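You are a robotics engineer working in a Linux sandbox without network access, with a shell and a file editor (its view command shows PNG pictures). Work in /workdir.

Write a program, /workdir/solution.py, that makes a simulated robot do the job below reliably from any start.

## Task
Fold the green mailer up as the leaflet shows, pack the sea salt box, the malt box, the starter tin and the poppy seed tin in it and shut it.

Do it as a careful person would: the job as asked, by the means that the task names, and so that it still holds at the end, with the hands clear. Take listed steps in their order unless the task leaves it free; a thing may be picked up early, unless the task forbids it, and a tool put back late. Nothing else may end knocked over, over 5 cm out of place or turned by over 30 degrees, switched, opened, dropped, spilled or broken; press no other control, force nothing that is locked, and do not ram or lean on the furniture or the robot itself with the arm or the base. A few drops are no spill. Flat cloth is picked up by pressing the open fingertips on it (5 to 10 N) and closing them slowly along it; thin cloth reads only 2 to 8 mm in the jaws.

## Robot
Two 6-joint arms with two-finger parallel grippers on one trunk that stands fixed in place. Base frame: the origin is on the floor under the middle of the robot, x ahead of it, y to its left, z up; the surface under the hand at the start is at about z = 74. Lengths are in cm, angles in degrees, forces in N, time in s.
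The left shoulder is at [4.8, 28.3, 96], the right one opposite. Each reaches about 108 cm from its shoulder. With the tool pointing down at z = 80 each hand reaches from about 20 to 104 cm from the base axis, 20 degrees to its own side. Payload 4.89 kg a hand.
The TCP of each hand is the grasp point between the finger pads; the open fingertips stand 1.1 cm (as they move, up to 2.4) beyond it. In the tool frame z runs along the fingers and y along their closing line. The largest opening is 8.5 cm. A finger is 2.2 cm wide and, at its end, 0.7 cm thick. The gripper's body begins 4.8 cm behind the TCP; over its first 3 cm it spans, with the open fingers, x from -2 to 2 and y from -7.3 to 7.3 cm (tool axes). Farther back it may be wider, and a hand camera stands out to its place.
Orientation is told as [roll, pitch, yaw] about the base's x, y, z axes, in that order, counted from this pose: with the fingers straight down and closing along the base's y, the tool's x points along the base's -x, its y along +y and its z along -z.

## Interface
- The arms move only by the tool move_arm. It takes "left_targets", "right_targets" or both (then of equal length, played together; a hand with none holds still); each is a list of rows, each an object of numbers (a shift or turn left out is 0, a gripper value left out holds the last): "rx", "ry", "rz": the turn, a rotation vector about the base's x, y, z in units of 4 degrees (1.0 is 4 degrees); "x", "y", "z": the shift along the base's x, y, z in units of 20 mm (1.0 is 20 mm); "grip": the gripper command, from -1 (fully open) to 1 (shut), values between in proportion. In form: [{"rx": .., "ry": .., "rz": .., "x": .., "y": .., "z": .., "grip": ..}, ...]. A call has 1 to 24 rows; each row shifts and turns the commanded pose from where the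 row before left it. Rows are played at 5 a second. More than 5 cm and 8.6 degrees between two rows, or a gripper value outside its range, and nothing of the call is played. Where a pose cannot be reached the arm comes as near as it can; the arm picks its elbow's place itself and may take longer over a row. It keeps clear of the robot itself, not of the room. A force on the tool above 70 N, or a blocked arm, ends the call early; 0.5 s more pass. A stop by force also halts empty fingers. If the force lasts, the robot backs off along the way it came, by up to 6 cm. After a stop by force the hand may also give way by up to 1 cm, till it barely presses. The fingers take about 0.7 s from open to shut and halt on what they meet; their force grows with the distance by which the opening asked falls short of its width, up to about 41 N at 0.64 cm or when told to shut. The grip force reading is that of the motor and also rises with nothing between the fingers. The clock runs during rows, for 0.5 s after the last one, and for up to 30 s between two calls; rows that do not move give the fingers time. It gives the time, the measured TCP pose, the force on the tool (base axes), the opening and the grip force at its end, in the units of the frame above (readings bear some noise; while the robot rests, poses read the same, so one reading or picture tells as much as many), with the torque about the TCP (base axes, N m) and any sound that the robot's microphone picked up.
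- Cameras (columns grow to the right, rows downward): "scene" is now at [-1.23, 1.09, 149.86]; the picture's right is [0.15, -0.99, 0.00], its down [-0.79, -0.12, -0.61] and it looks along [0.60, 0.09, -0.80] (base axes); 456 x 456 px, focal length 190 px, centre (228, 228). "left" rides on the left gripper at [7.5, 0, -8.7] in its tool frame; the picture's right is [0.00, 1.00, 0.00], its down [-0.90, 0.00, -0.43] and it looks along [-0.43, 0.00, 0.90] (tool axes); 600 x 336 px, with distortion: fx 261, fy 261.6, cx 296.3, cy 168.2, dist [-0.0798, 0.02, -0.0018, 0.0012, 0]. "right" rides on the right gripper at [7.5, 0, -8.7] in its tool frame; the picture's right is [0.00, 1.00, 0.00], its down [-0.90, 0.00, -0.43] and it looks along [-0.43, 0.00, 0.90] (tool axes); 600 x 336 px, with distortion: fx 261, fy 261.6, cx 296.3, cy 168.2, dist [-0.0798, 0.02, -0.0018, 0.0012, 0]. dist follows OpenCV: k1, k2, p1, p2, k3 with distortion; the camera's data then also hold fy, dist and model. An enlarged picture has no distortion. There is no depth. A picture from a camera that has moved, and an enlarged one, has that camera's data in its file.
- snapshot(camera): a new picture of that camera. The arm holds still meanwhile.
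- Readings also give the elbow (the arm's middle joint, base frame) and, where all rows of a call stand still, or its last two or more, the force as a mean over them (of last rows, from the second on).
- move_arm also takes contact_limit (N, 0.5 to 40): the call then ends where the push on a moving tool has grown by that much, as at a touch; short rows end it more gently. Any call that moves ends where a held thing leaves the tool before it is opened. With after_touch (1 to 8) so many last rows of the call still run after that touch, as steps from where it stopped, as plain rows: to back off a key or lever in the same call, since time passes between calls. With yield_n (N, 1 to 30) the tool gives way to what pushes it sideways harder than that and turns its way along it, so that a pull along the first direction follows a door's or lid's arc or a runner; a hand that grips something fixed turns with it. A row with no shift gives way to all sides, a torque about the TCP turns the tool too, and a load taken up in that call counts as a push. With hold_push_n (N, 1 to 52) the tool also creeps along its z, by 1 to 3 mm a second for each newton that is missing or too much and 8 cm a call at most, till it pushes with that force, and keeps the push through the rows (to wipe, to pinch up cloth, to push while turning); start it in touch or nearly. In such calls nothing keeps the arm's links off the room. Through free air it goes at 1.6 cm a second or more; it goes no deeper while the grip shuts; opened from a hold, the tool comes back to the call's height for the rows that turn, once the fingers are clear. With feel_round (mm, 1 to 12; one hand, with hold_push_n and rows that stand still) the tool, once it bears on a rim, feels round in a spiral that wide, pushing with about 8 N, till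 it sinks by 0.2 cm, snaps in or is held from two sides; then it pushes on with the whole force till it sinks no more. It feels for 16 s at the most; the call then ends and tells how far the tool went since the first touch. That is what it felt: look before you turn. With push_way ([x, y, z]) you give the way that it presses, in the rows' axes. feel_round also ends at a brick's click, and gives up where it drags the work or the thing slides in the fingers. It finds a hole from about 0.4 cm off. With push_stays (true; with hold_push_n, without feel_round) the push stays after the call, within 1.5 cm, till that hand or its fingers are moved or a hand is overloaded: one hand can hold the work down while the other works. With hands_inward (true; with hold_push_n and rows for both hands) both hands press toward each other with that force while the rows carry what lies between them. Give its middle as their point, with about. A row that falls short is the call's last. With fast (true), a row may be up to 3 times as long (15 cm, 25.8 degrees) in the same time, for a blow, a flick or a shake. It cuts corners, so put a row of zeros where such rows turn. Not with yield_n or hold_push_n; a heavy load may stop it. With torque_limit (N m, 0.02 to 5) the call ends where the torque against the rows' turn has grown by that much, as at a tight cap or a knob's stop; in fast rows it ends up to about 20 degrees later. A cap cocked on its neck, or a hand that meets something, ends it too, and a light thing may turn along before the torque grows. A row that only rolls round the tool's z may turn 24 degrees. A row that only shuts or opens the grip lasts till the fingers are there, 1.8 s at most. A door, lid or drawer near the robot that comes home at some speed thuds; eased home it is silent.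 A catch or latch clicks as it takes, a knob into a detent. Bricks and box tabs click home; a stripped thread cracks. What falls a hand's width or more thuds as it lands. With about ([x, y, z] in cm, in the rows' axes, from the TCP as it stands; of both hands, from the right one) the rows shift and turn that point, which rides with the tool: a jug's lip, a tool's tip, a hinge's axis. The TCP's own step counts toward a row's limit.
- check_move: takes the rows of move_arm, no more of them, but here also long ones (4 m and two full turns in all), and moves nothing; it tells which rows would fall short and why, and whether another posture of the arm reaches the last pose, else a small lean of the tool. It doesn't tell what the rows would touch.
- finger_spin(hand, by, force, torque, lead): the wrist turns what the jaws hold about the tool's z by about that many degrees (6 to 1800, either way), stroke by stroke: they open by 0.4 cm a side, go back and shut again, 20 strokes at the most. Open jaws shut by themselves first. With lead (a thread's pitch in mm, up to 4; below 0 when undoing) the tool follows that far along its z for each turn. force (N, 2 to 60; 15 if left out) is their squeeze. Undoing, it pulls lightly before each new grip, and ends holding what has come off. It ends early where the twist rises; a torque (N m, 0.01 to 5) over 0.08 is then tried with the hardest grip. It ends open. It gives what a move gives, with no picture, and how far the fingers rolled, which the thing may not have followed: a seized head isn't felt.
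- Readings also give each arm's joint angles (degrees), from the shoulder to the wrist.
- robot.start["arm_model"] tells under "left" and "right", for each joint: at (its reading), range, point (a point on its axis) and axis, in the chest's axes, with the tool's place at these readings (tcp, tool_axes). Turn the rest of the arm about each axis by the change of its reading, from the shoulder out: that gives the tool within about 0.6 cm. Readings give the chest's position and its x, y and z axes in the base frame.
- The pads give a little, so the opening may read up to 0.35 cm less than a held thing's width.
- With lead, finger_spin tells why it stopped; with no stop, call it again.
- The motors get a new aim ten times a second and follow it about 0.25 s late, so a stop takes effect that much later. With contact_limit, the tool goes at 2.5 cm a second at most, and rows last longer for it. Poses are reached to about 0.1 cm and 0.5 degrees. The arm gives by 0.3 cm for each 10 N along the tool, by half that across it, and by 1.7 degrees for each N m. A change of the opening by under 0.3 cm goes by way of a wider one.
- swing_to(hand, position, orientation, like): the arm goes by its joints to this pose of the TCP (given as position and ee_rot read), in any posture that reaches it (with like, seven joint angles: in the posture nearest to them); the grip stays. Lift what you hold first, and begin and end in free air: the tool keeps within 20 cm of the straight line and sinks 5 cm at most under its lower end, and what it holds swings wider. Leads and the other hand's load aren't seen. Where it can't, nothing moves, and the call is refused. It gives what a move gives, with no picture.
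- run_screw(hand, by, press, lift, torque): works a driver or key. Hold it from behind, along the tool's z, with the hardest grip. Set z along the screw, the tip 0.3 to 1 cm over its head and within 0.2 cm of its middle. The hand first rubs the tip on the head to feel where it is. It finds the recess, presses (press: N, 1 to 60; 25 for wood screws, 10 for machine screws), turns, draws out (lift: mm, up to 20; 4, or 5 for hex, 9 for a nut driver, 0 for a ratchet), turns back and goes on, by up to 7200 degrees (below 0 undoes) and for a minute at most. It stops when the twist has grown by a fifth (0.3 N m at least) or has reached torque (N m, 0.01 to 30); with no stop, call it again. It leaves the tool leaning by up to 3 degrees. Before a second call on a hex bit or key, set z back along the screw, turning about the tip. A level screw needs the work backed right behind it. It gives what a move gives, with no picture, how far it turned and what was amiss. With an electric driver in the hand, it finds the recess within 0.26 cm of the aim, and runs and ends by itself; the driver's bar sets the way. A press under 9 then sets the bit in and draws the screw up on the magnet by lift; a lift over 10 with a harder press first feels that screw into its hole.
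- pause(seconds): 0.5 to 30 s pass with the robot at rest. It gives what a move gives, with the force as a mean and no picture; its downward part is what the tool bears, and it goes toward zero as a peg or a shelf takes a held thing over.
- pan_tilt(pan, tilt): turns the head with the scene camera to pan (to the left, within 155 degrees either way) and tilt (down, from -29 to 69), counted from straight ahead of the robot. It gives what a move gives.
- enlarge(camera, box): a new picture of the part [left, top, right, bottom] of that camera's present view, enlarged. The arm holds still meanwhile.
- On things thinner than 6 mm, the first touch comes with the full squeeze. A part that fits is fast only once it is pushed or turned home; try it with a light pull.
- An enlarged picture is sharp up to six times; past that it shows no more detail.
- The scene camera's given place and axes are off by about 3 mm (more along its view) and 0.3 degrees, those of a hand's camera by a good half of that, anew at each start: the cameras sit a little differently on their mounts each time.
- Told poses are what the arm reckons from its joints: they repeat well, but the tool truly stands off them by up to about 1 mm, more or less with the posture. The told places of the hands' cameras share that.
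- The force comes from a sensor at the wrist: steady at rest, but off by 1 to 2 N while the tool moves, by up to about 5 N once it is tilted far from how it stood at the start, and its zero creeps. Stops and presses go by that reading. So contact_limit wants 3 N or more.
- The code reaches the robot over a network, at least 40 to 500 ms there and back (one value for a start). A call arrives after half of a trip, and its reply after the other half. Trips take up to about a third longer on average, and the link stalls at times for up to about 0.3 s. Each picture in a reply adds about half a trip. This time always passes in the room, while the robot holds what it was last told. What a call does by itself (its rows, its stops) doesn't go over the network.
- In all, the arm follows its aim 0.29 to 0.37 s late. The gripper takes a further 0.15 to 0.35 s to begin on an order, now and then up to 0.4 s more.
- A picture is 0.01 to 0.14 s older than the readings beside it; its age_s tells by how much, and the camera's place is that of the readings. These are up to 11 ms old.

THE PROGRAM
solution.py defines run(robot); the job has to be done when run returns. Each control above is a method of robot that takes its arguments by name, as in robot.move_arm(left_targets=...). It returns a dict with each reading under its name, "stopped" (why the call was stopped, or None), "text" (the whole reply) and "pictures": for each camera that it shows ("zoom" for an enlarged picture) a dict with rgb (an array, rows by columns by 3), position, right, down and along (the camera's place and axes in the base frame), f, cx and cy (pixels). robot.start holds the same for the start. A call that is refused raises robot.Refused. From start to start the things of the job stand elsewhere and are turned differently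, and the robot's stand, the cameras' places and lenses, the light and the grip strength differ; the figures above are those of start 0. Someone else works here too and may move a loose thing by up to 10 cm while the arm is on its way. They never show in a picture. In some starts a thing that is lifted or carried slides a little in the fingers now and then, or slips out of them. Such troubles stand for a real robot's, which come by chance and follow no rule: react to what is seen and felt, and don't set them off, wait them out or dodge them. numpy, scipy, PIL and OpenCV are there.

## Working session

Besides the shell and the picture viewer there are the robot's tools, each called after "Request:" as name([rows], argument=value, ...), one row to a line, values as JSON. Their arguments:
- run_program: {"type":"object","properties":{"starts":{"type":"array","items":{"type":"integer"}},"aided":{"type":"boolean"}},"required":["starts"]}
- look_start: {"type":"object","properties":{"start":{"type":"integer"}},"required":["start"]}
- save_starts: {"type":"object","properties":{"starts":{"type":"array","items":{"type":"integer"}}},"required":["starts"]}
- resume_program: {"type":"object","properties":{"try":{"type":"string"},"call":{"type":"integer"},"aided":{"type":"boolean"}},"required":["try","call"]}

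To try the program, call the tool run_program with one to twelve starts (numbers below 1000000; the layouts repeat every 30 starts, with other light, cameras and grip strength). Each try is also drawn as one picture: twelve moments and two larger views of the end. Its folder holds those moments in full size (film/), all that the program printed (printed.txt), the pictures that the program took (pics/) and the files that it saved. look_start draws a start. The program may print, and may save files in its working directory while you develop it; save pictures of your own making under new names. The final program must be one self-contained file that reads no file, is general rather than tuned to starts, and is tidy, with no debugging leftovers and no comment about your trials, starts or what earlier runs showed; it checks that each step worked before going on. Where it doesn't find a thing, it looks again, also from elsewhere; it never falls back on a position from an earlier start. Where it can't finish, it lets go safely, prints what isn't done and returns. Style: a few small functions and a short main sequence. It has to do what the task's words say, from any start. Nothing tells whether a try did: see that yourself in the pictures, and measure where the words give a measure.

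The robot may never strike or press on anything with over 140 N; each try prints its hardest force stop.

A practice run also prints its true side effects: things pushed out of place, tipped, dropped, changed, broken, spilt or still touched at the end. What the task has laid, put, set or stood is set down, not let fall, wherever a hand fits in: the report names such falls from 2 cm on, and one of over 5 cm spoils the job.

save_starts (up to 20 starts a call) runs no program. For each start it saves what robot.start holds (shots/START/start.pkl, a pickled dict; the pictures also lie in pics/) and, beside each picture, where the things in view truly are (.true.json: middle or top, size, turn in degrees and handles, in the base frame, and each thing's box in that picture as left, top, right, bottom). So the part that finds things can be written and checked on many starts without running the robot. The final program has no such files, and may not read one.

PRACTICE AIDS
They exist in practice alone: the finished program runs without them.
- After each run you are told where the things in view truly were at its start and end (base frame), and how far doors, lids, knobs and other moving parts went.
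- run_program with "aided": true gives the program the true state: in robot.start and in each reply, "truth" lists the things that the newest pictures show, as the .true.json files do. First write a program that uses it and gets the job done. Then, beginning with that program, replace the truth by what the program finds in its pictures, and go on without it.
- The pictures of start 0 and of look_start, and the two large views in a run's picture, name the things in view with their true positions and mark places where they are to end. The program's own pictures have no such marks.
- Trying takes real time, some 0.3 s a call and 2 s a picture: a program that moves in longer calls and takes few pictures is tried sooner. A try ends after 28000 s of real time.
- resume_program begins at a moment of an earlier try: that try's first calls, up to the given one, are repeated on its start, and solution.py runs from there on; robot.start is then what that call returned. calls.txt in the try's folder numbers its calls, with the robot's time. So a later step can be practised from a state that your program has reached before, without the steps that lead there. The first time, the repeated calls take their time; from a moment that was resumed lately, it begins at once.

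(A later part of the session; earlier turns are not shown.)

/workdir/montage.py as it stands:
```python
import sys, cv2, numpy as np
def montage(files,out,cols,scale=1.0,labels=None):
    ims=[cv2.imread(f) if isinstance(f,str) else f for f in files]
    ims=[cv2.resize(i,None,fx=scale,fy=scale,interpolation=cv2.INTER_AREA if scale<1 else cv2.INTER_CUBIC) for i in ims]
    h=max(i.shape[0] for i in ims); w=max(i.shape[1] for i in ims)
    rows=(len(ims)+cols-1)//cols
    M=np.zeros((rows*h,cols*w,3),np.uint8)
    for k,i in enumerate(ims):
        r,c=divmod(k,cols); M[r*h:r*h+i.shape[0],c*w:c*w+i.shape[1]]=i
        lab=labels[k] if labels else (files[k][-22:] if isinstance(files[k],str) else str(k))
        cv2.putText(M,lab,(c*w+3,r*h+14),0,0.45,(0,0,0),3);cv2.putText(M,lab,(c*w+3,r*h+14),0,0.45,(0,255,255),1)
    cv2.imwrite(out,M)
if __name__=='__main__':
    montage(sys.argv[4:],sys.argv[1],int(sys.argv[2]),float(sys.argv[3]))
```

```bash
cd /workdir; ls -R runs/003_start0; cat runs/003_start0/calls.txt; cat runs/003_start0/printed.txt | cut -c1-300
```

```text
runs/003_start0:
calls.txt
film
film.png
pics
printed.txt
solution.py

runs/003_start0/film:
00_0s.png
01_0s.png
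02_0s.png
03_7s.png
04_7s.png
05_7s.png
06_7s.png
07_7s.png
08_7s.png
09_8s.png
10_8s.png
11_8s.png

runs/003_start0/pics:
000_left.json
000_left.png
000_right.json
000_right.png
000_scene.json
000_scene.png
001_zoom.json
001_zoom.png
002_zoom.json
002_zoom.png
003_zoom.json
003_zoom.png
005_zoom.json
005_zoom.png
008_left.json
008_left.png
009_zoom.json
009_zoom.png
1 0.2 s enlarge
2 0.7 s enlarge
3 1.1 s enlarge
4 4.1 s move_arm
5 4.4 s enlarge
6 7.0 s move_arm
7 7.4 s snapshot
8 7.9 s enlarge
{'name': 'green mailer', 'centre': [77.4, -2.9, 74.1], 'size': [18.6, 10.8, 0.3], 'yaw': -37.0, 'tilt': 0, 'foot_top_z': [74.0, 74.3]}
{'name': 'sea salt box', 'centre': [69.2, 24.1, 74.9], 'size': [5.8, 3.8, 1.9], 'yaw': -160.0, 'tilt': 0, 'foot_top_z': [74.0, 75.9]}
{'name': 'green mailer inside', 'top': [77.6, -2.6, 74.3], 'size': [14.2, 8.1], 'yaw': -37.0}
{'name': 'malt box', 'centre': [67.5, -29.8, 74.9], 'size': [5.8, 3.8, 1.9], 'yaw': 172.0, 'tilt': 0, 'foot_top_z': [74.0, 75.9]}
{'name': 'starter tin', 'centre': [86.3, 27.5, 74.9], 'size': [4.9, 4.9, 1.9], 'yaw': 69.0, 'tilt': 0, 'foot_top_z': [74.0, 75.9]}
{'name': 'poppy seed tin', 'centre': [83.0, -29.1, 74.9], 'size': [4.9, 4.9, 1.9], 'yaw': 25.0, 'tilt': 0, 'foot_top_z': [74.0, 75.9]}
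{'name': 'green mailer left inner wall', 'centre': [62.1, 8.6, 74.1], 'handles': [[60.3, 9.9, 74.1]], 'moves': 'turns', 'axis': [0.6, 0.8, 0.0], 'pivot': [64.5, 6.8, 74.1], 'now': 0.0, 'shut_open': [90.0, 0.0]}
{'name': 'green mailer left wall top', 'centre': [64.7, 6.6, 74.1], 'moves': 'turns', 'axis': [0.6, 0.8, 0.0], 'pivot': [65.0, 6.3, 74.1], 'now': -0.0, 'shut_open': [90.0, 0.0]}
{'name': 'green mailer left back ear', 'centre': [73.3, 10.6, 74.1], 'handles': [[71.6, 11.4, 74.1]], 'moves': 'turns', 'axis': [0.6, 0.8, 0.0], 'pivot': [75.3, 9.3, 74.1], 'now': 0.0, 'shut_open': [90.0, 0.0]}
{'name': 'green mailer left outer wall', 'centre': [67.5, 4.5, 74.1], 'moves': 'turns', 'axis': [0.6, 0.8, 0.0], 'pivot': [69.9, 2.7, 74.1], 'now': -0.0, 'shut_open': [90.0, 0.0]}
{'name': 'blue handle', 'centre': [70.9, 46.0, 77.0], 'size': [3.4, 3.4, 6.0], 'yaw': 0.0, 'tilt': 0, 'foot_top_z': [74.0, 80.0]}
{'name': 'green mailer left lid wing', 'centre': [79.1, 16.8, 74.1], 'handles': [[78.0, 19.0, 74.1]], 'moves': 'turns', 'axis': [0.6, 0.8, 0.0], 'pivot': [80.7, 15.3, 74.1], 'now': 0.0, 'shut_open': [90.0, 0.0]}
{'name': 'blue t-shirt', 'centre': [74.7, -63.5, 76.2], 'corners': [[74.4, -54.0, 75.6], [64.1, -66.6, 75.0], [80.3, -75.1, 74.5], [85.8, -61.7, 75.5]], 'top_z': 80.5, 'own_corners': [[79.8, -61.2, 74.3], [74.3, -64.1, 74.2], [71.5, -57.3, 74.1], [79.1, -75.0, 74.1]], 'lies_open': 0.22, 'neck': [70.
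{'name': 'green mailer left front ear', 'centre': [63.3, -2.7, 74.1], 'handles': [[62.1, -1.3, 74.1]], 'moves': 'turns', 'axis': [0.6, 0.8, 0.0], 'pivot': [65.1, -4.3, 74.1], 'now': -0.0, 'shut_open': [90.0, 0.0]}
{'name': 'green mailer right front ear', 'centre': [81.5, -16.3, 74.1], 'handles': [[83.2, -17.1, 74.1]], 'moves': 'turns', 'axis': [-0.6, -0.8, 0.0], 'pivot': [79.5, -15.1, 74.1], 'now': -0.0, 'shut_open': [90.0, 0.0]}
{'name': 'red handle', 'centre': [80.9, 45.0, 77.0], 'size': [3.4, 3.4, 6.0], 'yaw': 0.0, 'tilt': 0, 'foot_top_z': [74.0, 80.0]}
5.07 times; it has an f, cx and cy of its own
clock: 4.1
left_position: [76.71, 0.2, 106.45]
left_ee_rot: [0.0, 0.0, 0.0]
left_wrist_force: [0.0, 0.4, 0.2]
left_moment: [-0.07, 0.04, -0.01]
left_width: 8.5
left_gripper_force: 0.2
left_joint angles: [21.2, 50.0, 0.0, 29.3, 79.3, 90.0, 21.2]
left_elbow: [36.1, 29.6, 123.31]
right_position: [70.71, -38.1, 102.26]
right_ee_rot: [-0.1, 0.0, 0.0]
right_wrist_force: [0.1, 0.2, 0.5]
right_moment: [-0.04, 0.02, -0.01]
right_width: 8.5
right_gripper_force: 0.0
right_joint angles: [-8.4, 21.2, 0.0, 82.4, 103.6, 90.1, -8.5]
right_elbow: [21.31, -43.59, 135.61]
left joints allow a turn about the tool's z of: [190.0, -150.0]
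chest position: [-0.01, -0.03, 96.0]
chest axes: [[1.0, -0.0001, 0.0001], [0.0001, 1.0, 0.0], [-0.0001, 0.0, 1.0]]
head pan, tilt: [8.4, 52.7] dict_keys(['stopped', 'text', 'clock', 'left_position', 'left_ee_rot', 'left_wrist_force', 'left_moment', 'left_width', 'left_gripper_force', 'left_joint angles', 'left_elbow', 'right_position', 'right_ee_rot', 'right_wrist_force', 'right_moment', 'right_width', 'right_gr
{'name': 'green mailer', 'centre': [77.4, -2.9, 74.1], 'size': [18.6, 10.8, 0.3], 'yaw': -37.0, 'tilt': 0, 'foot_top_z': [74.0, 74.3]}
{'name': 'sea salt box', 'centre': [69.2, 24.1, 74.9], 'size': [5.8, 3.8, 1.9], 'yaw': -160.0, 'tilt': 0, 'foot_top_z': [74.0, 75.9]}
{'name': 'green mailer inside', 'top': [77.6, -2.6, 74.3], 'size': [14.2, 8.1], 'yaw': -37.0}
{'name': 'malt box', 'centre': [67.5, -29.8, 74.9], 'size': [5.8, 3.8, 1.9], 'yaw': 172.0, 'tilt': 0, 'foot_top_z': [74.0, 75.9]}
{'name': 'starter tin', 'centre': [86.3, 27.5, 74.9], 'size': [4.9, 4.9, 1.9], 'yaw': 69.0, 'tilt': 0, 'foot_top_z': [74.0, 75.9]}
{'name': 'poppy seed tin', 'centre': [83.0, -29.1, 74.9], 'size': [4.9, 4.9, 1.9], 'yaw': 25.0, 'tilt': 0, 'foot_top_z': [74.0, 75.9]}
{'name': 'green mailer back wall', 'centre': [82.5, 3.9, 74.1], 'moves': 'turns', 'axis': [0.8, -0.6, 0.0], 'pivot': [80.6, 1.4, 74.1], 'now': -0.0, 'shut_open': [90.0, 0.0]}
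{'name': 'green mailer left outer wall', 'centre': [67.5, 4.5, 74.1], 'moves': 'turns', 'axis': [0.6, 0.8, 0.0], 'pivot': [69.9, 2.7, 74.1], 'now': -0.0, 'shut_open': [90.0, 0.0]}
{'name': 'green mailer front wall', 'centre': [72.4, -9.6, 74.1], 'moves': 'turns', 'axis': [-0.8, 0.6, 0.0], 'pivot': [74.2, -7.2, 74.1], 'now': 0.0, 'shut_open': [90.0, 0.0]}
{'name': 'green mailer left back ear', 'centre': [73.3, 10.6, 74.1], 'handles': [[71.6, 11.4, 74.1]], 'moves': 'turns', 'axis': [0.6, 0.8, 0.0], 'pivot': [75.3, 9.3, 74.1], 'now': 0.0, 'shut_open': [90.0, 0.0]}
{'name': 'green mailer left wall top', 'centre': [64.7, 6.6, 74.1], 'moves': 'turns', 'axis': [0.6, 0.8, 0.0], 'pivot': [65.0, 6.3, 74.1], 'now': -0.0, 'shut_open': [90.0, 0.0]}
{'name': 'green mailer left front ear', 'centre': [63.3, -2.7, 74.1], 'handles': [[62.1, -1.3, 74.1]], 'moves': 'turns', 'axis': [0.6, 0.8, 0.0], 'pivot': [65.1, -4.3, 74.1], 'now': -0.0, 'shut_open': [90.0, 0.0]}
{'name': 'green mailer lid', 'centre': [87.4, 10.5, 74.1], 'moves': 'turns', 'axis': [0.8, -0.6, 0.0], 'pivot': [84.3, 6.3, 74.1], 'now': -0.0, 'shut_open': [90.0, 0.0]}
{'name': 'green mailer right outer wall', 'centre': [87.3, -10.3, 74.1], 'moves': 'turns', 'axis': [-0.6, -0.8, 0.0], 'pivot': [84.9, -8.5, 74.1], 'now': -0.0, 'shut_open': [90.0, 0.0]}
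{'name': 'green mailer right back ear', 'centre': [91.5, -3.0, 74.1], 'handles': [[92.7, -4.4, 74.1]], 'moves': 'turns', 'axis': [-0.6, -0.8, 0.0], 'pivot': [89.7, -1.4, 74.1], 'now': 0.0, 'shut_open': [90.0, 0.0]}
{'name': 'green mailer left lid wing', 'centre': [79.1, 16.8, 74.1], 'handles': [[78.0, 19.0, 74.1]], 'moves': 'turns', 'axis': [0.6, 0.8, 0.0], 'pivot': [80.7, 15.3, 74.1], 'now': 0.0, 'shut_open': [90.0, 0.0]}
taken
```

View /workdir/runs/003_start0/film.png

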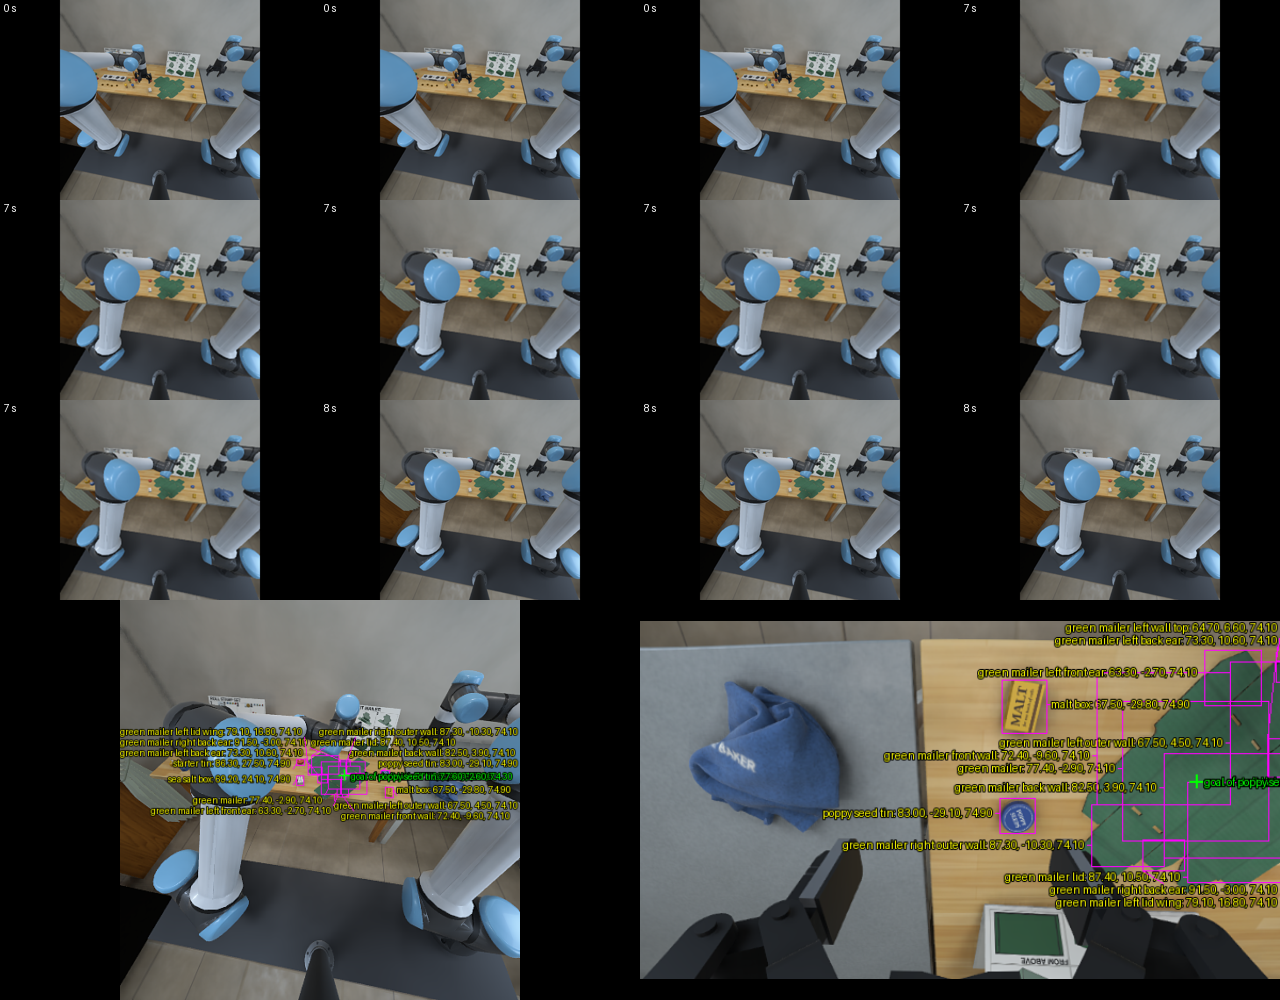

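View /workdir/runs/003_start0/pics/001_zoom.png

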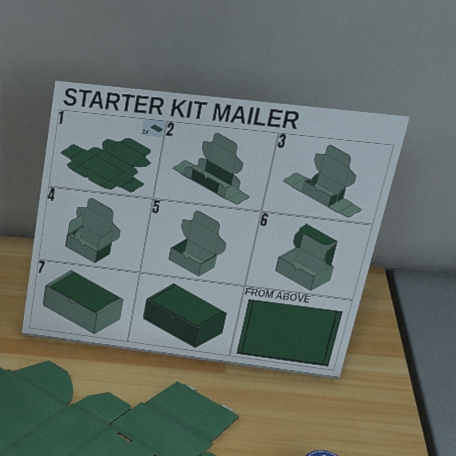

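View /workdir/runs/003_start0/pics/005_zoom.png

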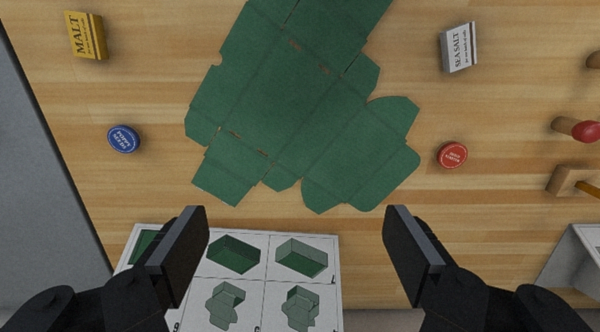

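View /workdir/runs/003_start0/pics/008_left.png

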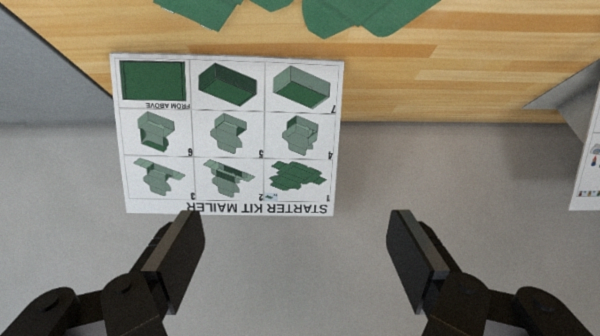

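View /workdir/runs/003_start0/pics/009_zoom.png

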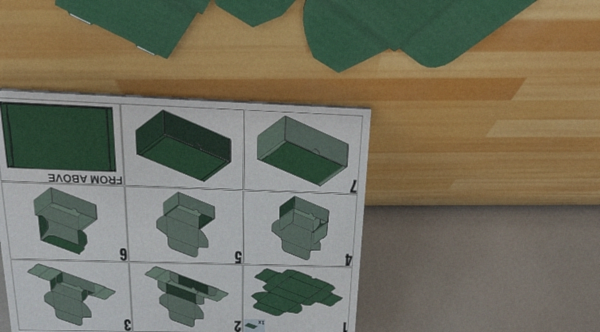

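```bash
cd /workdir; cat > solution.py <<'EOF'
import numpy as np, pickle
def run(robot):
    rows=[{'x':1.0,'y':-1.2,'z':0.4}]*10
    r=robot.move_arm(left_targets=rows)
    r=robot.move_arm(left_targets=[{'ry':-1.5}]*8)
    for y in range(3):
        for x in range(3):
            r=robot.enlarge(camera='left',box=[110+75*x-5,55+50*y-5,110+75*x+90,55+50*y+55])
    r=robot.move_arm(left_targets=[{'ry':1.5}]*8)
    r=robot.move_arm(left_targets=[{'ry':0.8,'x':0.6,'z':-0.3,'y':0.1}]*8)
    r=robot.snapshot(camera='left')
    print(r['text'])
    for y in range(3):
        for x in range(3):
            r=robot.enlarge(camera='left',box=[90+130*x,0+75*y,90+130*x+160,75*y+90])
EOF
```

```text
(no output)
```

Request:
run_program(starts=[0])

```text
start 0: the program ran to its end; ended at 18 s after 23 calls; force stops 0; side effects: none; picture: runs/004_start0/film.png
truly, at the start (base frame, cm): green mailer middle [77.4, -2.9, 74.1], turned -37.0 degrees; sea salt box middle [69.2, 24.1, 74.9], turned -160.0 degrees; green mailer inside top [77.6, -2.6, 74.3], turned -37.0 degrees; malt box middle [67.5, -29.8, 74.9], turned 172.0 degrees; starter tin middle [86.3, 27.5, 74.9], turned 69.0 degrees; poppy seed tin middle [83.0, -29.1, 74.9], turned 25.0 degrees; green mailer left inner wall middle [62.1, 8.6, 74.1], turned to 0.0 degrees (shut 90.0, open 0.0); green mailer left wall top middle [64.7, 6.6, 74.1], turned to -0.0 degrees (shut 90.0, open 0.0); green mailer left back ear middle [73.3, 10.6, 74.1], turned to 0.0 degrees (shut 90.0, open 0.0); green mailer left outer wall middle [67.5, 4.5, 74.1], turned to -0.0 degrees (shut 90.0, open 0.0); blue handle middle [70.9, 46.0, 77.0], turned 0.0 degrees; green mailer left lid wing middle [79.1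, 16.8, 74.1], turned to 0.0 degrees (shut 90.0, open 0.0); blue t-shirt middle [74.7, -63.5, 76.2], its own corners (two of the hem, then the upper outer ends) [[79.8, -61.2, 74.3], [74.3, -64.1, 74.2], [71.5, -57.3, 74.1], [79.1, -75.0, 74.1]], the middle of its top edge [70.2, -67.0, 74.2], 22% lying open; green mailer left front ear middle [63.3, -2.7, 74.1], turned to -0.0 degrees (shut 90.0, open 0.0); green mailer right front ear middle [81.5, -16.3, 74.1], turned to -0.0 degrees (shut 90.0, open 0.0); red handle middle [80.9, 45.0, 77.0], turned 0.0 degrees
truly, at the end (base frame, cm): green mailer middle [77.4, -2.9, 74.1], turned -37.0 degrees; sea salt box middle [69.2, 24.1, 74.9], turned -160.0 degrees; green mailer inside top [77.6, -2.6, 74.3], turned -37.0 degrees; malt box middle [67.5, -29.8, 74.9], turned 172.0 degrees; starter tin middle [86.3, 27.5, 74.9], turned 69.0 degrees; poppy seed tin middle [83.0, -29.1, 74.9], turned 25.0 degrees; green mailer back wall middle [82.5, 3.9, 74.1], turned to -0.0 degrees (shut 90.0, open 0.0); green mailer left back ear middle [73.3, 10.6, 74.1], turned to 0.0 degrees (shut 90.0, open 0.0); green mailer left outer wall middle [67.5, 4.5, 74.1], turned to -0.0 degrees (shut 90.0, open 0.0); green mailer front wall middle [72.4, -9.6, 74.1], turned to 0.0 degrees (shut 90.0, open 0.0); green mailer lid middle [87.4, 10.5, 74.1], turned to -0.0 degrees (shut 90.0, open 0.0); green mailer right back ear middle [91.5, -3.0, 74.1], turned to 0.0 degrees (shut 90.0, open 0.0); green mailer right outer wall middle [87.3, -10.3, 74.1], turned to -0.0 degrees (shut 90.0, open 0.0); green mailer left wall top middle [64.7, 6.6, 74.1], turned to -0.0 degrees (shut 90.0, open 0.0); green mailer left front ear middle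 [63.3, -2.7, 74.1], turned to -0.0 degrees (shut 90.0, open 0.0); green mailer left lid wing middle [79.1, 16.8, 74.1], turned to 0.0 degrees (shut 90.0, open 0.0)
truly, parts that move: green mailer left inner wall turns from 90 (shut) to 0 (open) degrees: 0 at the start, 0 to 0 on the way, 0 at the end; green mailer left wall top turns from 90 (shut) to 0 (open) degrees: -0 at the start, -0 to -0 on the way, -0 at the end; green mailer left back ear turns from 90 (shut) to 0 (open) degrees: 0 at the start, 0 to 0 on the way, 0 at the end; green mailer left outer wall turns from 90 (shut) to 0 (open) degrees: -0 at the start, -0 to -0 on the way, -0 at the end; green mailer left lid wing turns from 90 (shut) to 0 (open) degrees: 0 at the start, 0 to 0 on the way, 0 at the end; green mailer left front ear turns from 90 (shut) to 0 (open) degrees: -0 at the start, -0 to -0 on the way, -0 at the end; green mailer right front ear turns from 90 (shut) to 0 (open) degrees: -0 at the start, -0 to -0 on the way, -0 at the end; green mailer back wall turns from 90 (shut) to 0 (open) degrees: -0 at the start, -0 to -0 on the way, -0 at the end
taken
```

```bash
cd /workdir; ls runs/004_start0/pics | tr '\n' ' '; cat runs/004_start0/printed.txt; python3 -c "
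from montage import *
import glob
f=sorted(glob.glob('runs/004_start0/pics/*zoom.png'))
ims=[cv2.imread(x)[::-1,::-1].copy() for x in f[:9]][::-1]
montage(ims,'v/a.png',3,1.0)
montage(f[9:],'v/b.png',3,1.0)
"
```

```text
000_left.json 000_left.png 000_right.json 000_right.png 000_scene.json 000_scene.png 004_zoom.json 004_zoom.png 005_zoom.json 005_zoom.png 006_zoom.json 006_zoom.png 007_zoom.json 007_zoom.png 008_zoom.json 008_zoom.png 009_zoom.json 009_zoom.png 010_zoom.json 010_zoom.png 011_zoom.json 011_zoom.png 012_zoom.json 012_zoom.png 016_left.json 016_left.png 017_zoom.json 017_zoom.png 018_zoom.json 018_zoom.png 019_zoom.json 019_zoom.png 020_zoom.json 020_zoom.png 021_zoom.json 021_zoom.png 022_zoom.json 022_zoom.png 023_zoom.json 023_zoom.png 024_zoom.json 024_zoom.png 026_zoom.json 026_zoom.png taken
```

View /workdir/v/a.png

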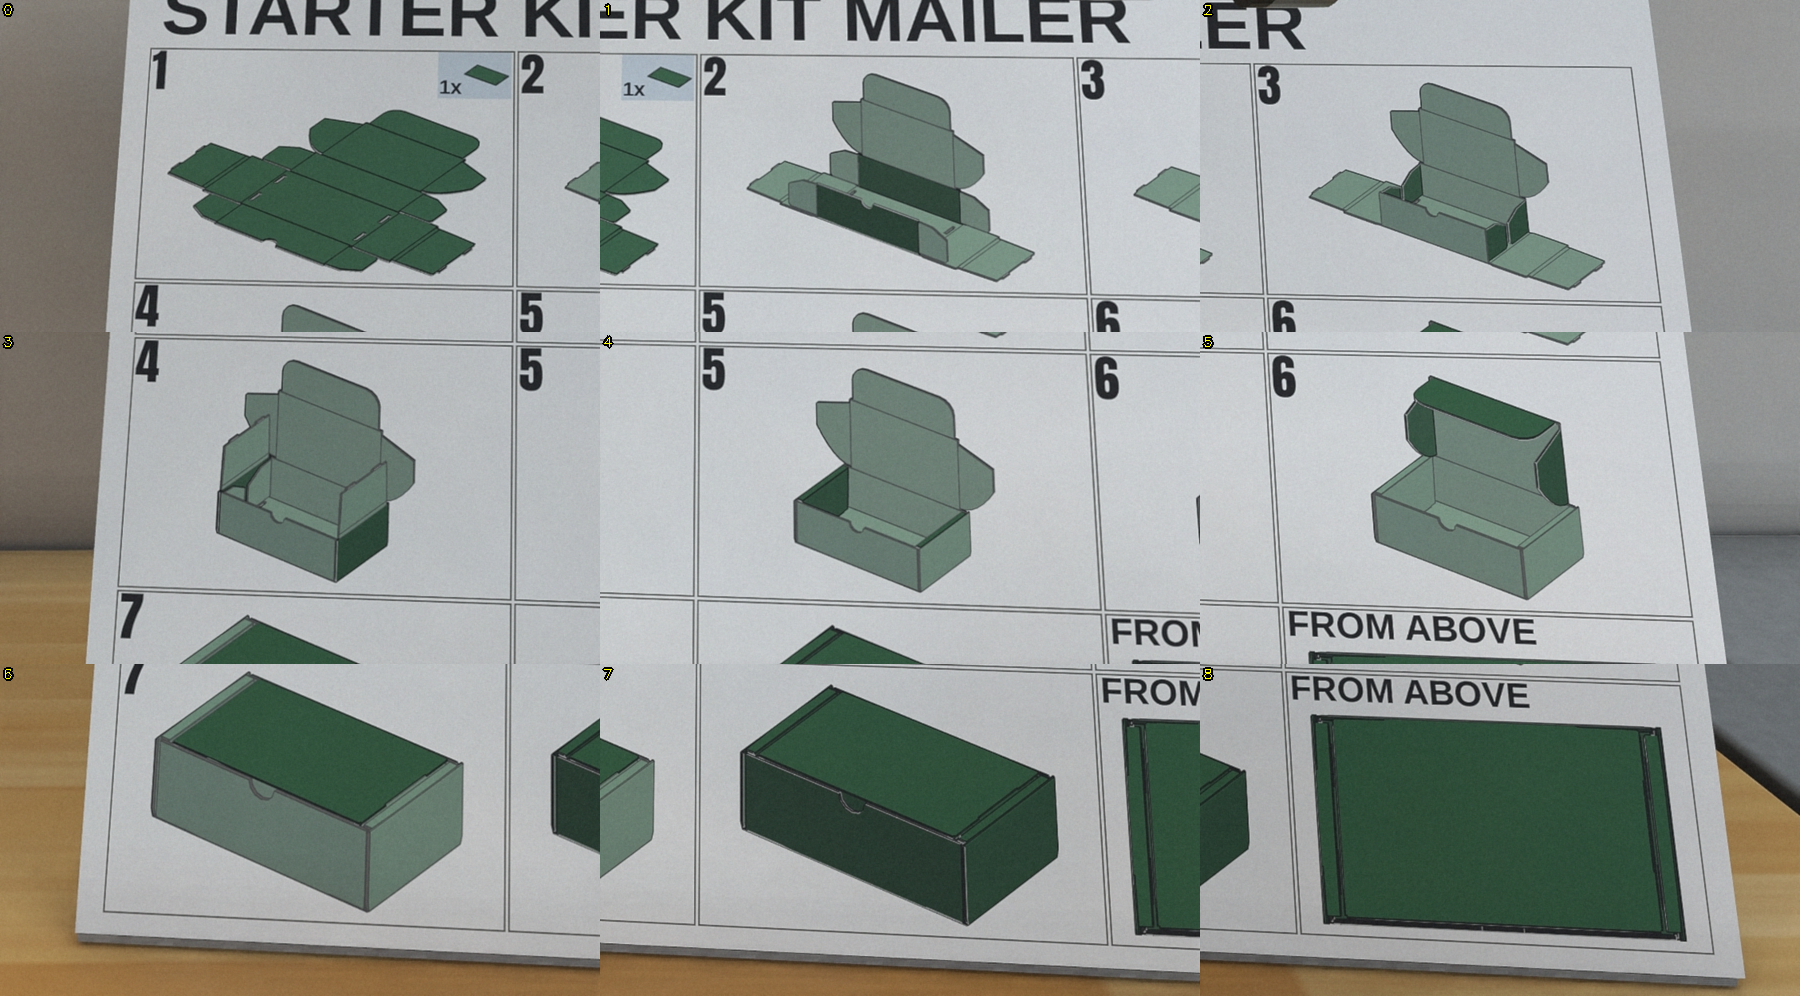

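View /workdir/v/b.png

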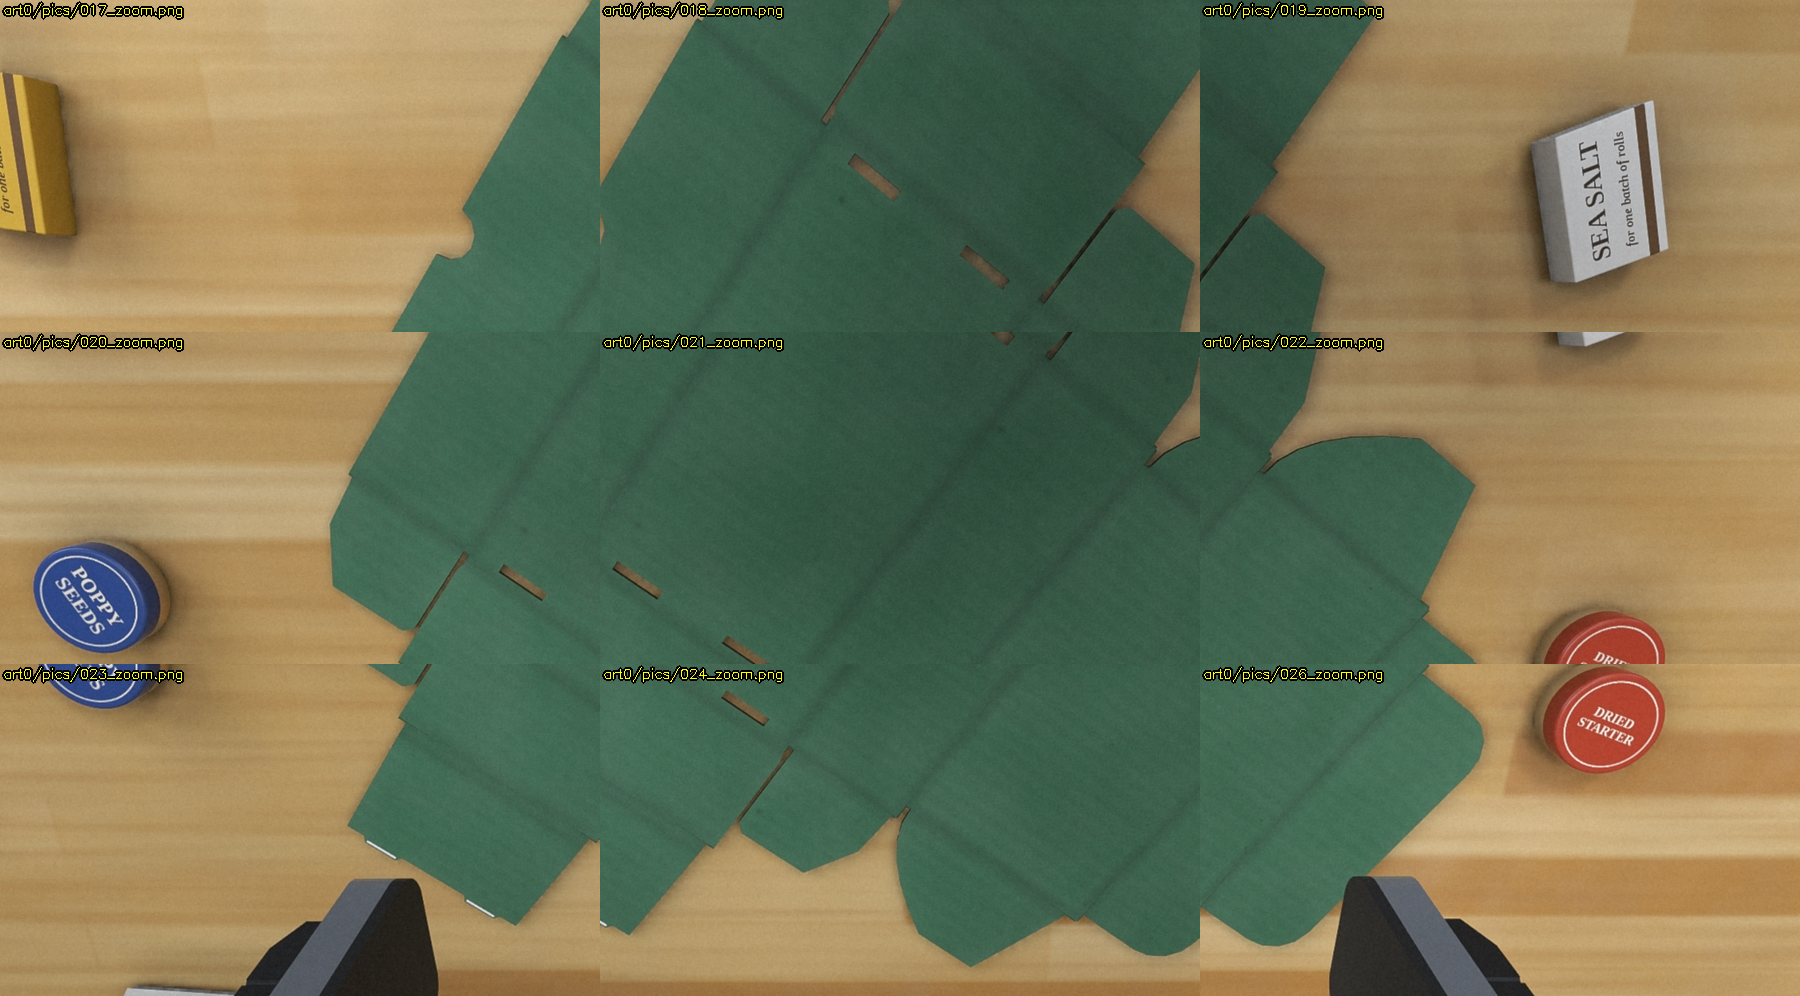

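```bash
cd /workdir; cat > dev.py <<'EOF'
import json, cv2, numpy as np, glob
def load(path):
    d=json.load(open(path.replace('.png','.json')))
    p={k:(np.array(v,float) if isinstance(v,list) else v) for k,v in d.items()}
    p['rgb']=cv2.imread(path)[:,:,::-1].copy()
    return p
def project(p,P):
    d=np.asarray(P,float)-p['position']
    z=d@p['along']; x=d@p['right']/z; y=d@p['down']/z
    if p.get('dist') is not None:
        k1,k2,p1,p2,k3=p['dist']; r2=x*x+y*y; g=1+k1*r2+k2*r2*r2+k3*r2**3
        x,y=x*g+2*p1*x*y+p2*(r2+2*x*x), y*g+p1*(r2+2*y*y)+2*p2*x*y
    return np.stack([p['cx']+p['f']*x,p['cy']+p.get('fy',p['f'])*y],-1),z
EOF
python3 -c "
from dev import *
c=np.array([77.4,-2.9]); a=np.radians(-37); U=np.array([np.cos(a),np.sin(a)]);V=np.array([-U[1],U[0]])
S=30
us=np.arange(-24,24,1/S); vs=np.arange(30,-14,-1/S)
uu,vv=np.meshgrid(us,vs)
P=np.concatenate([c+uu[...,None]*U+vv[...,None]*V,np.full(uu.shape+(1,),74.28)],-1)
out=np.zeros(uu.shape+(3,),np.uint8)
for f in ['runs/003_start0/pics/005_zoom.png']+sorted(glob.glob('runs/004_start0/pics/*zoom.png'))[9:]:
    p=load(f); q,z=project(p,P); q=q.astype(np.float32)-0.5
    im=cv2.remap(p['rgb'],q[...,0],q[...,1],cv2.INTER_LINEAR)
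    m=(q[...,0]>1)&(q[...,1]>1)&(q[...,0]<p['rgb'].shape[1]-2)&(q[...,1]<p['rgb'].shape[0]-2)
    out[m]=im[m]
out=np.clip(out*1.4,0,255).astype(np.uint8)
cv2.imwrite('v/ortho_raw.png',out[...,::-1])
o=out.copy()
for u in range(-24,25,2):
    x=int((u+24)*S); cv2.line(o,(x,0),(x,o.shape[0]),(255,255,255),1); cv2.putText(out,str(u),(x+2,12),0,0.45,(255,0,0),1)
for v in range(-14,31,2):
    y=int((30-v)*S); cv2.line(o,(0,y),(o.shape[1],y),(255,255,255),1); cv2.putText(out,str(v),(2,y-2),0,0.45,(255,0,0),1)
out=cv2.addWeighted(out,0.8,o,0.2,0)
cv2.imwrite('v/a.png',out[...,::-1])
"
python3 - <<'EOF'
import json, numpy as np, collections
acc=collections.defaultdict(list)
for s in range(30):
  seen={}
  for c in ['scene','left','right']:
    for t in json.load(open(f'/workdir/shots/{s}/pics/000_{c}.true.json'))['things']: seen[t['name']]=t
  m=seen['green mailer']; a=np.radians(m['yaw']); R=np.array([[np.cos(a),np.sin(a)],[-np.sin(a),np.cos(a)]])
  for n,t in seen.items():
    if 'pivot' in t:
        acc[n].append(np.r_[R@(np.array(t['pivot'][:2])-m['centre'][:2]),R@(np.array(t['centre'][:2])-m['centre'][:2]),R@np.array(t['axis'][:2]), R@(np.array(t['handles'][0][:2])-m['centre'][:2]) if 'handles' in t else [0,0]])
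for n,v in sorted(acc.items()): print(n,len(v),np.round(np.mean(v,0),2), np.round(np.std(v,0).max(),2))
EOF
```

```text
green mailer back wall 4 [-0.03  5.42 -0.02  8.49  1.    0.    0.    0.  ] 0.04
green mailer front wall 18 [ 0.02 -5.39  0.02 -8.44 -1.   -0.    0.    0.  ] 0.06
green mailer left back ear 11 [ -8.98   8.53 -11.37   8.32   0.     1.   -13.19   7.93] 0.07
green mailer left front ear 20 [ -8.98  -8.56 -11.36  -8.34  -0.     1.   -13.18  -7.95] 0.08
green mailer left inner wall 25 [-1.612e+01 -1.000e-02 -1.911e+01 -2.000e-02 -0.000e+00  1.000e+00
 -2.134e+01 -3.000e-02] 0.11
green mailer left lid wing 8 [ -8.22  16.57 -10.44  16.76   0.     1.   -12.61  17.85] 0.1
green mailer left outer wall 20 [ -9.33  -0.02 -12.4   -0.03  -0.     1.     0.     0.  ] 0.07
green mailer left wall top 23 [-15.42  -0.02 -15.8   -0.03  -0.     1.     0.     0.  ] 0.08
green mailer lid 6 [ 0.03 11.5   0.04 16.75  1.   -0.    0.    0.  ] 0.1
green mailer right back ear 14 [ 8.98  8.54 11.34  8.32  0.   -1.   13.2   7.95] 0.08
green mailer right front ear 17 [ 9.   -8.51 11.37 -8.3   0.   -1.   13.21 -7.91] 0.07
green mailer right inner wall 18 [16.09  0.06 19.1   0.06  0.   -1.   21.34  0.06] 0.11
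green mailer right lid wing 10 [ 8.18 16.6  10.42 16.81  0.   -1.   12.57 17.84] 0.11
green mailer right outer wall 17 [ 9.330e+00  1.000e-02  1.239e+01  4.000e-02  0.000e+00 -1.000e+00
  0.000e+00  0.000e+00] 0.08
green mailer right wall top 20 [15.42  0.04 15.78  0.03  0.   -1.    0.    0.  ] 0.09
green mailer tuck flap 6 [ 0.04 21.94  0.04 24.67  1.   -0.    0.06 26.57] 0.16
```

View /workdir/v/a.png

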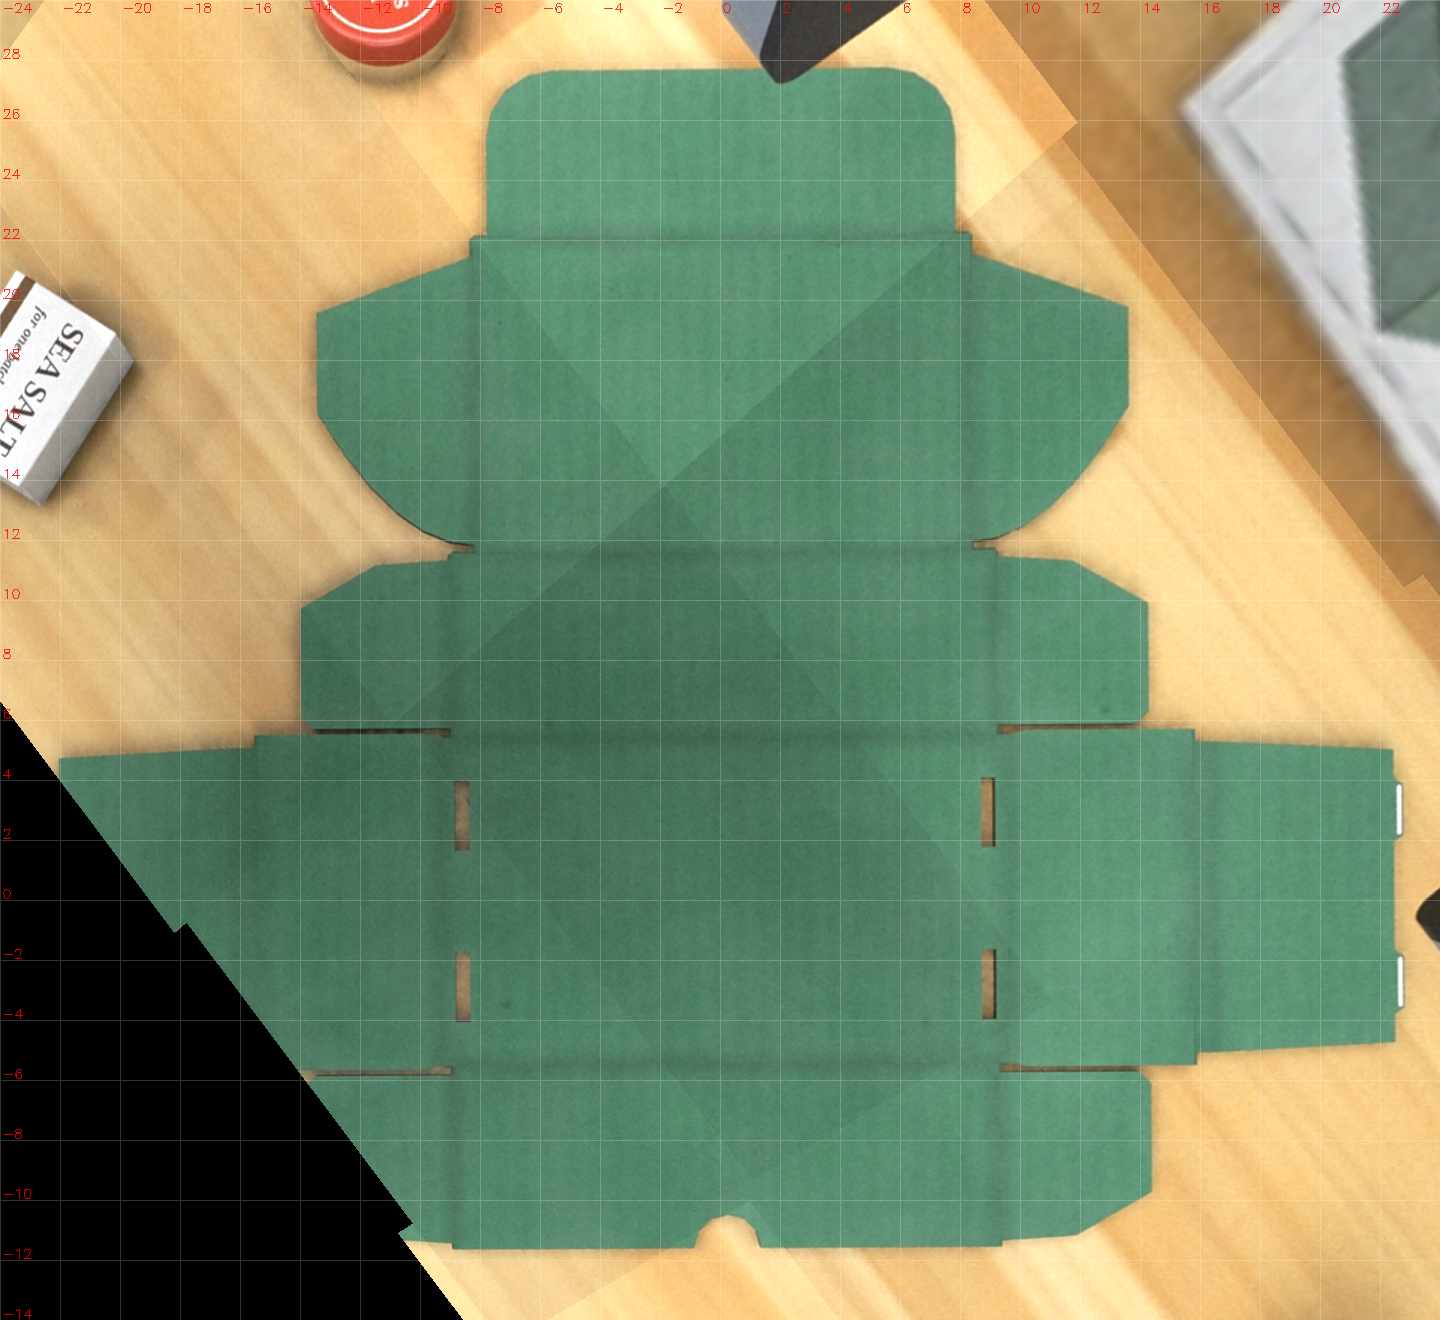

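```bash
cd /workdir
cat > lib.py <<'EOF'
import numpy as np, cv2
from scipy.spatial.transform import Rotation as Rot
R0=np.diag([-1.,1,-1])
HANDS=('left','right')
def rot(axis,deg):
    a=np.array({'x':(1,0,0),'y':(0,1,0),'z':(0,0,1)}[axis] if isinstance(axis,str) else axis,float)
    return Rot.from_rotvec(a/np.linalg.norm(a)*np.radians(deg)).as_matrix()
def rvec(R): return np.degrees(Rot.from_matrix(R).as_rotvec())
def rmat(v): return Rot.from_rotvec(np.radians(v)).as_matrix()
class Bot:
    def __init__(s,robot):
        s.r=robot; s.last=robot.start; s.cmd={}; s.grip={}
        for h in HANDS: s.sync(h)
    def pose(s,h):
        return np.array(s.last[h+'_position'],float), Rot.from_euler('xyz',s.last[h+'_ee_rot'],degrees=True).as_matrix()@R0
    def sync(s,h): s.cmd[h]=s.pose(h)
    def force(s,h): return np.array(s.last[h+'_wrist_force'])
    def rows(s,h,path):
        p,R=s.cmd[h]; out=[]
        for q,Q,g in path:
            d=(q-p)/2; w=rvec(Q@R.T)/4
            row=dict(x=d[0],y=d[1],z=d[2],rx=w[0],ry=w[1],rz=w[2])
            if g is not None: row['grip']=g
            out.append({k:float(v) for k,v in row.items()}); p,R=q,Q
        return out
    def play(s,paths,**kw):
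        n=max(len(p) for p in paths.values())
        paths={h:list(p)+[p[-1]]*(n-len(p)) for h,p in paths.items()}
        for i in range(0,n,24):
            args={h+'_targets':s.rows(h,p[i:i+24]) for h,p in paths.items()}
            s.last=s.r.move_arm(**args,**kw)
            for h,p in paths.items(): s.cmd[h]=p[i:i+24][-1][:2]
            if s.last['stopped']:
                for h in paths: s.sync(h)
                break
        return s.last
    def line(s,h,ways,step=3.0,grip=None,turn=7.0):
        p,R=s.cmd[h]; out=[]
        for q,Q in ways:
            q=np.array(q,float); Q=R if Q is None else Q
            w=rvec(Q@R.T); n=int(max(1,np.ceil(np.linalg.norm(q-p)/step-1e-6),np.ceil(np.linalg.norm(w)/turn-1e-6)))
            out+=[(p+(q-p)*k/n,rmat(w*k/n)@R,grip) for k in range(1,n+1)]
            p,R=q,Q
        return out
    def go(s,h,ways,step=3.0,grip=None,**kw):
        return s.play({h:s.line(h,ways,step,grip)},**kw)
    def show(s,tag,hs=HANDS):
        o=[f"{tag} t={s.last['clock']}"]
        for h in hs:
            p,R=s.pose(h); o.append(f"{h[0]}: err {np.round(p-s.cmd[h][0],2)} {np.linalg.norm(rvec(R@s.cmd[h][1].T)):.1f}d F {s.force(h)} w {s.last[h+'_width']}")
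        if s.last['stopped']: o.append('STOP '+str(s.last['stopped'])[:150])
        print(' | '.join(o))
EOF
cat > mk.sh <<'EOF'
#!/bin/bash
cat lib.py "$@" > solution.py
EOF
chmod +x mk.sh
cat > e1.py <<'EOF'
def run(robot):
    b=Bot(robot)
    # right gripper seen from the side by the left camera
    RL=rot('z',-90)@rot('y',-64.4)@R0
    b.play({'left':b.line('left',[((65,15,100),RL)]),'right':b.line('right',[((65,-8,95),rot('z',90)@R0)])})
    b.show('a'); print(b.last['text'])
    for g,w in ((-1,0),(0,0),(1,0)):
        b.go('right',[(b.cmd['right'][0],None)]*5,grip=g); b.show('g')
        robot.enlarge(camera='left',box=[100,0,500,224]); robot.snapshot(camera='left')
    b.go('right',[(b.cmd['right'][0],R0)]); b.show('g')
    robot.snapshot(camera='left')
    b.go('right',[(b.cmd['right'][0],rot('z',-90)@R0)]); b.show('g')
    robot.snapshot(camera='left')
    b.go('right',[((65,-20,95),R0),((65,-20,78),R0)]); b.show('above')
    b.go('right',[((65,-20,75),R0)],step=0.25,contact_limit=4); b.show('touch'); print(b.last['text'])
    b.go('right',[(b.cmd['right'][0]-[0,0,0.3],None)]); b.show('press')
    for i in range(3):
        b.go('right',[(b.cmd['right'][0],None)]*3); b.show('hold')
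    print(b.last['text'])
    b.go('left',[(b.cmd['left'][0]+[0,0,1],None)]); b.show('other')
    b.go('right',[(b.cmd['right'][0]+[0,0,5],None)]); b.show('up')
EOF
./mk.sh e1.py
```

```text
(no output)
```

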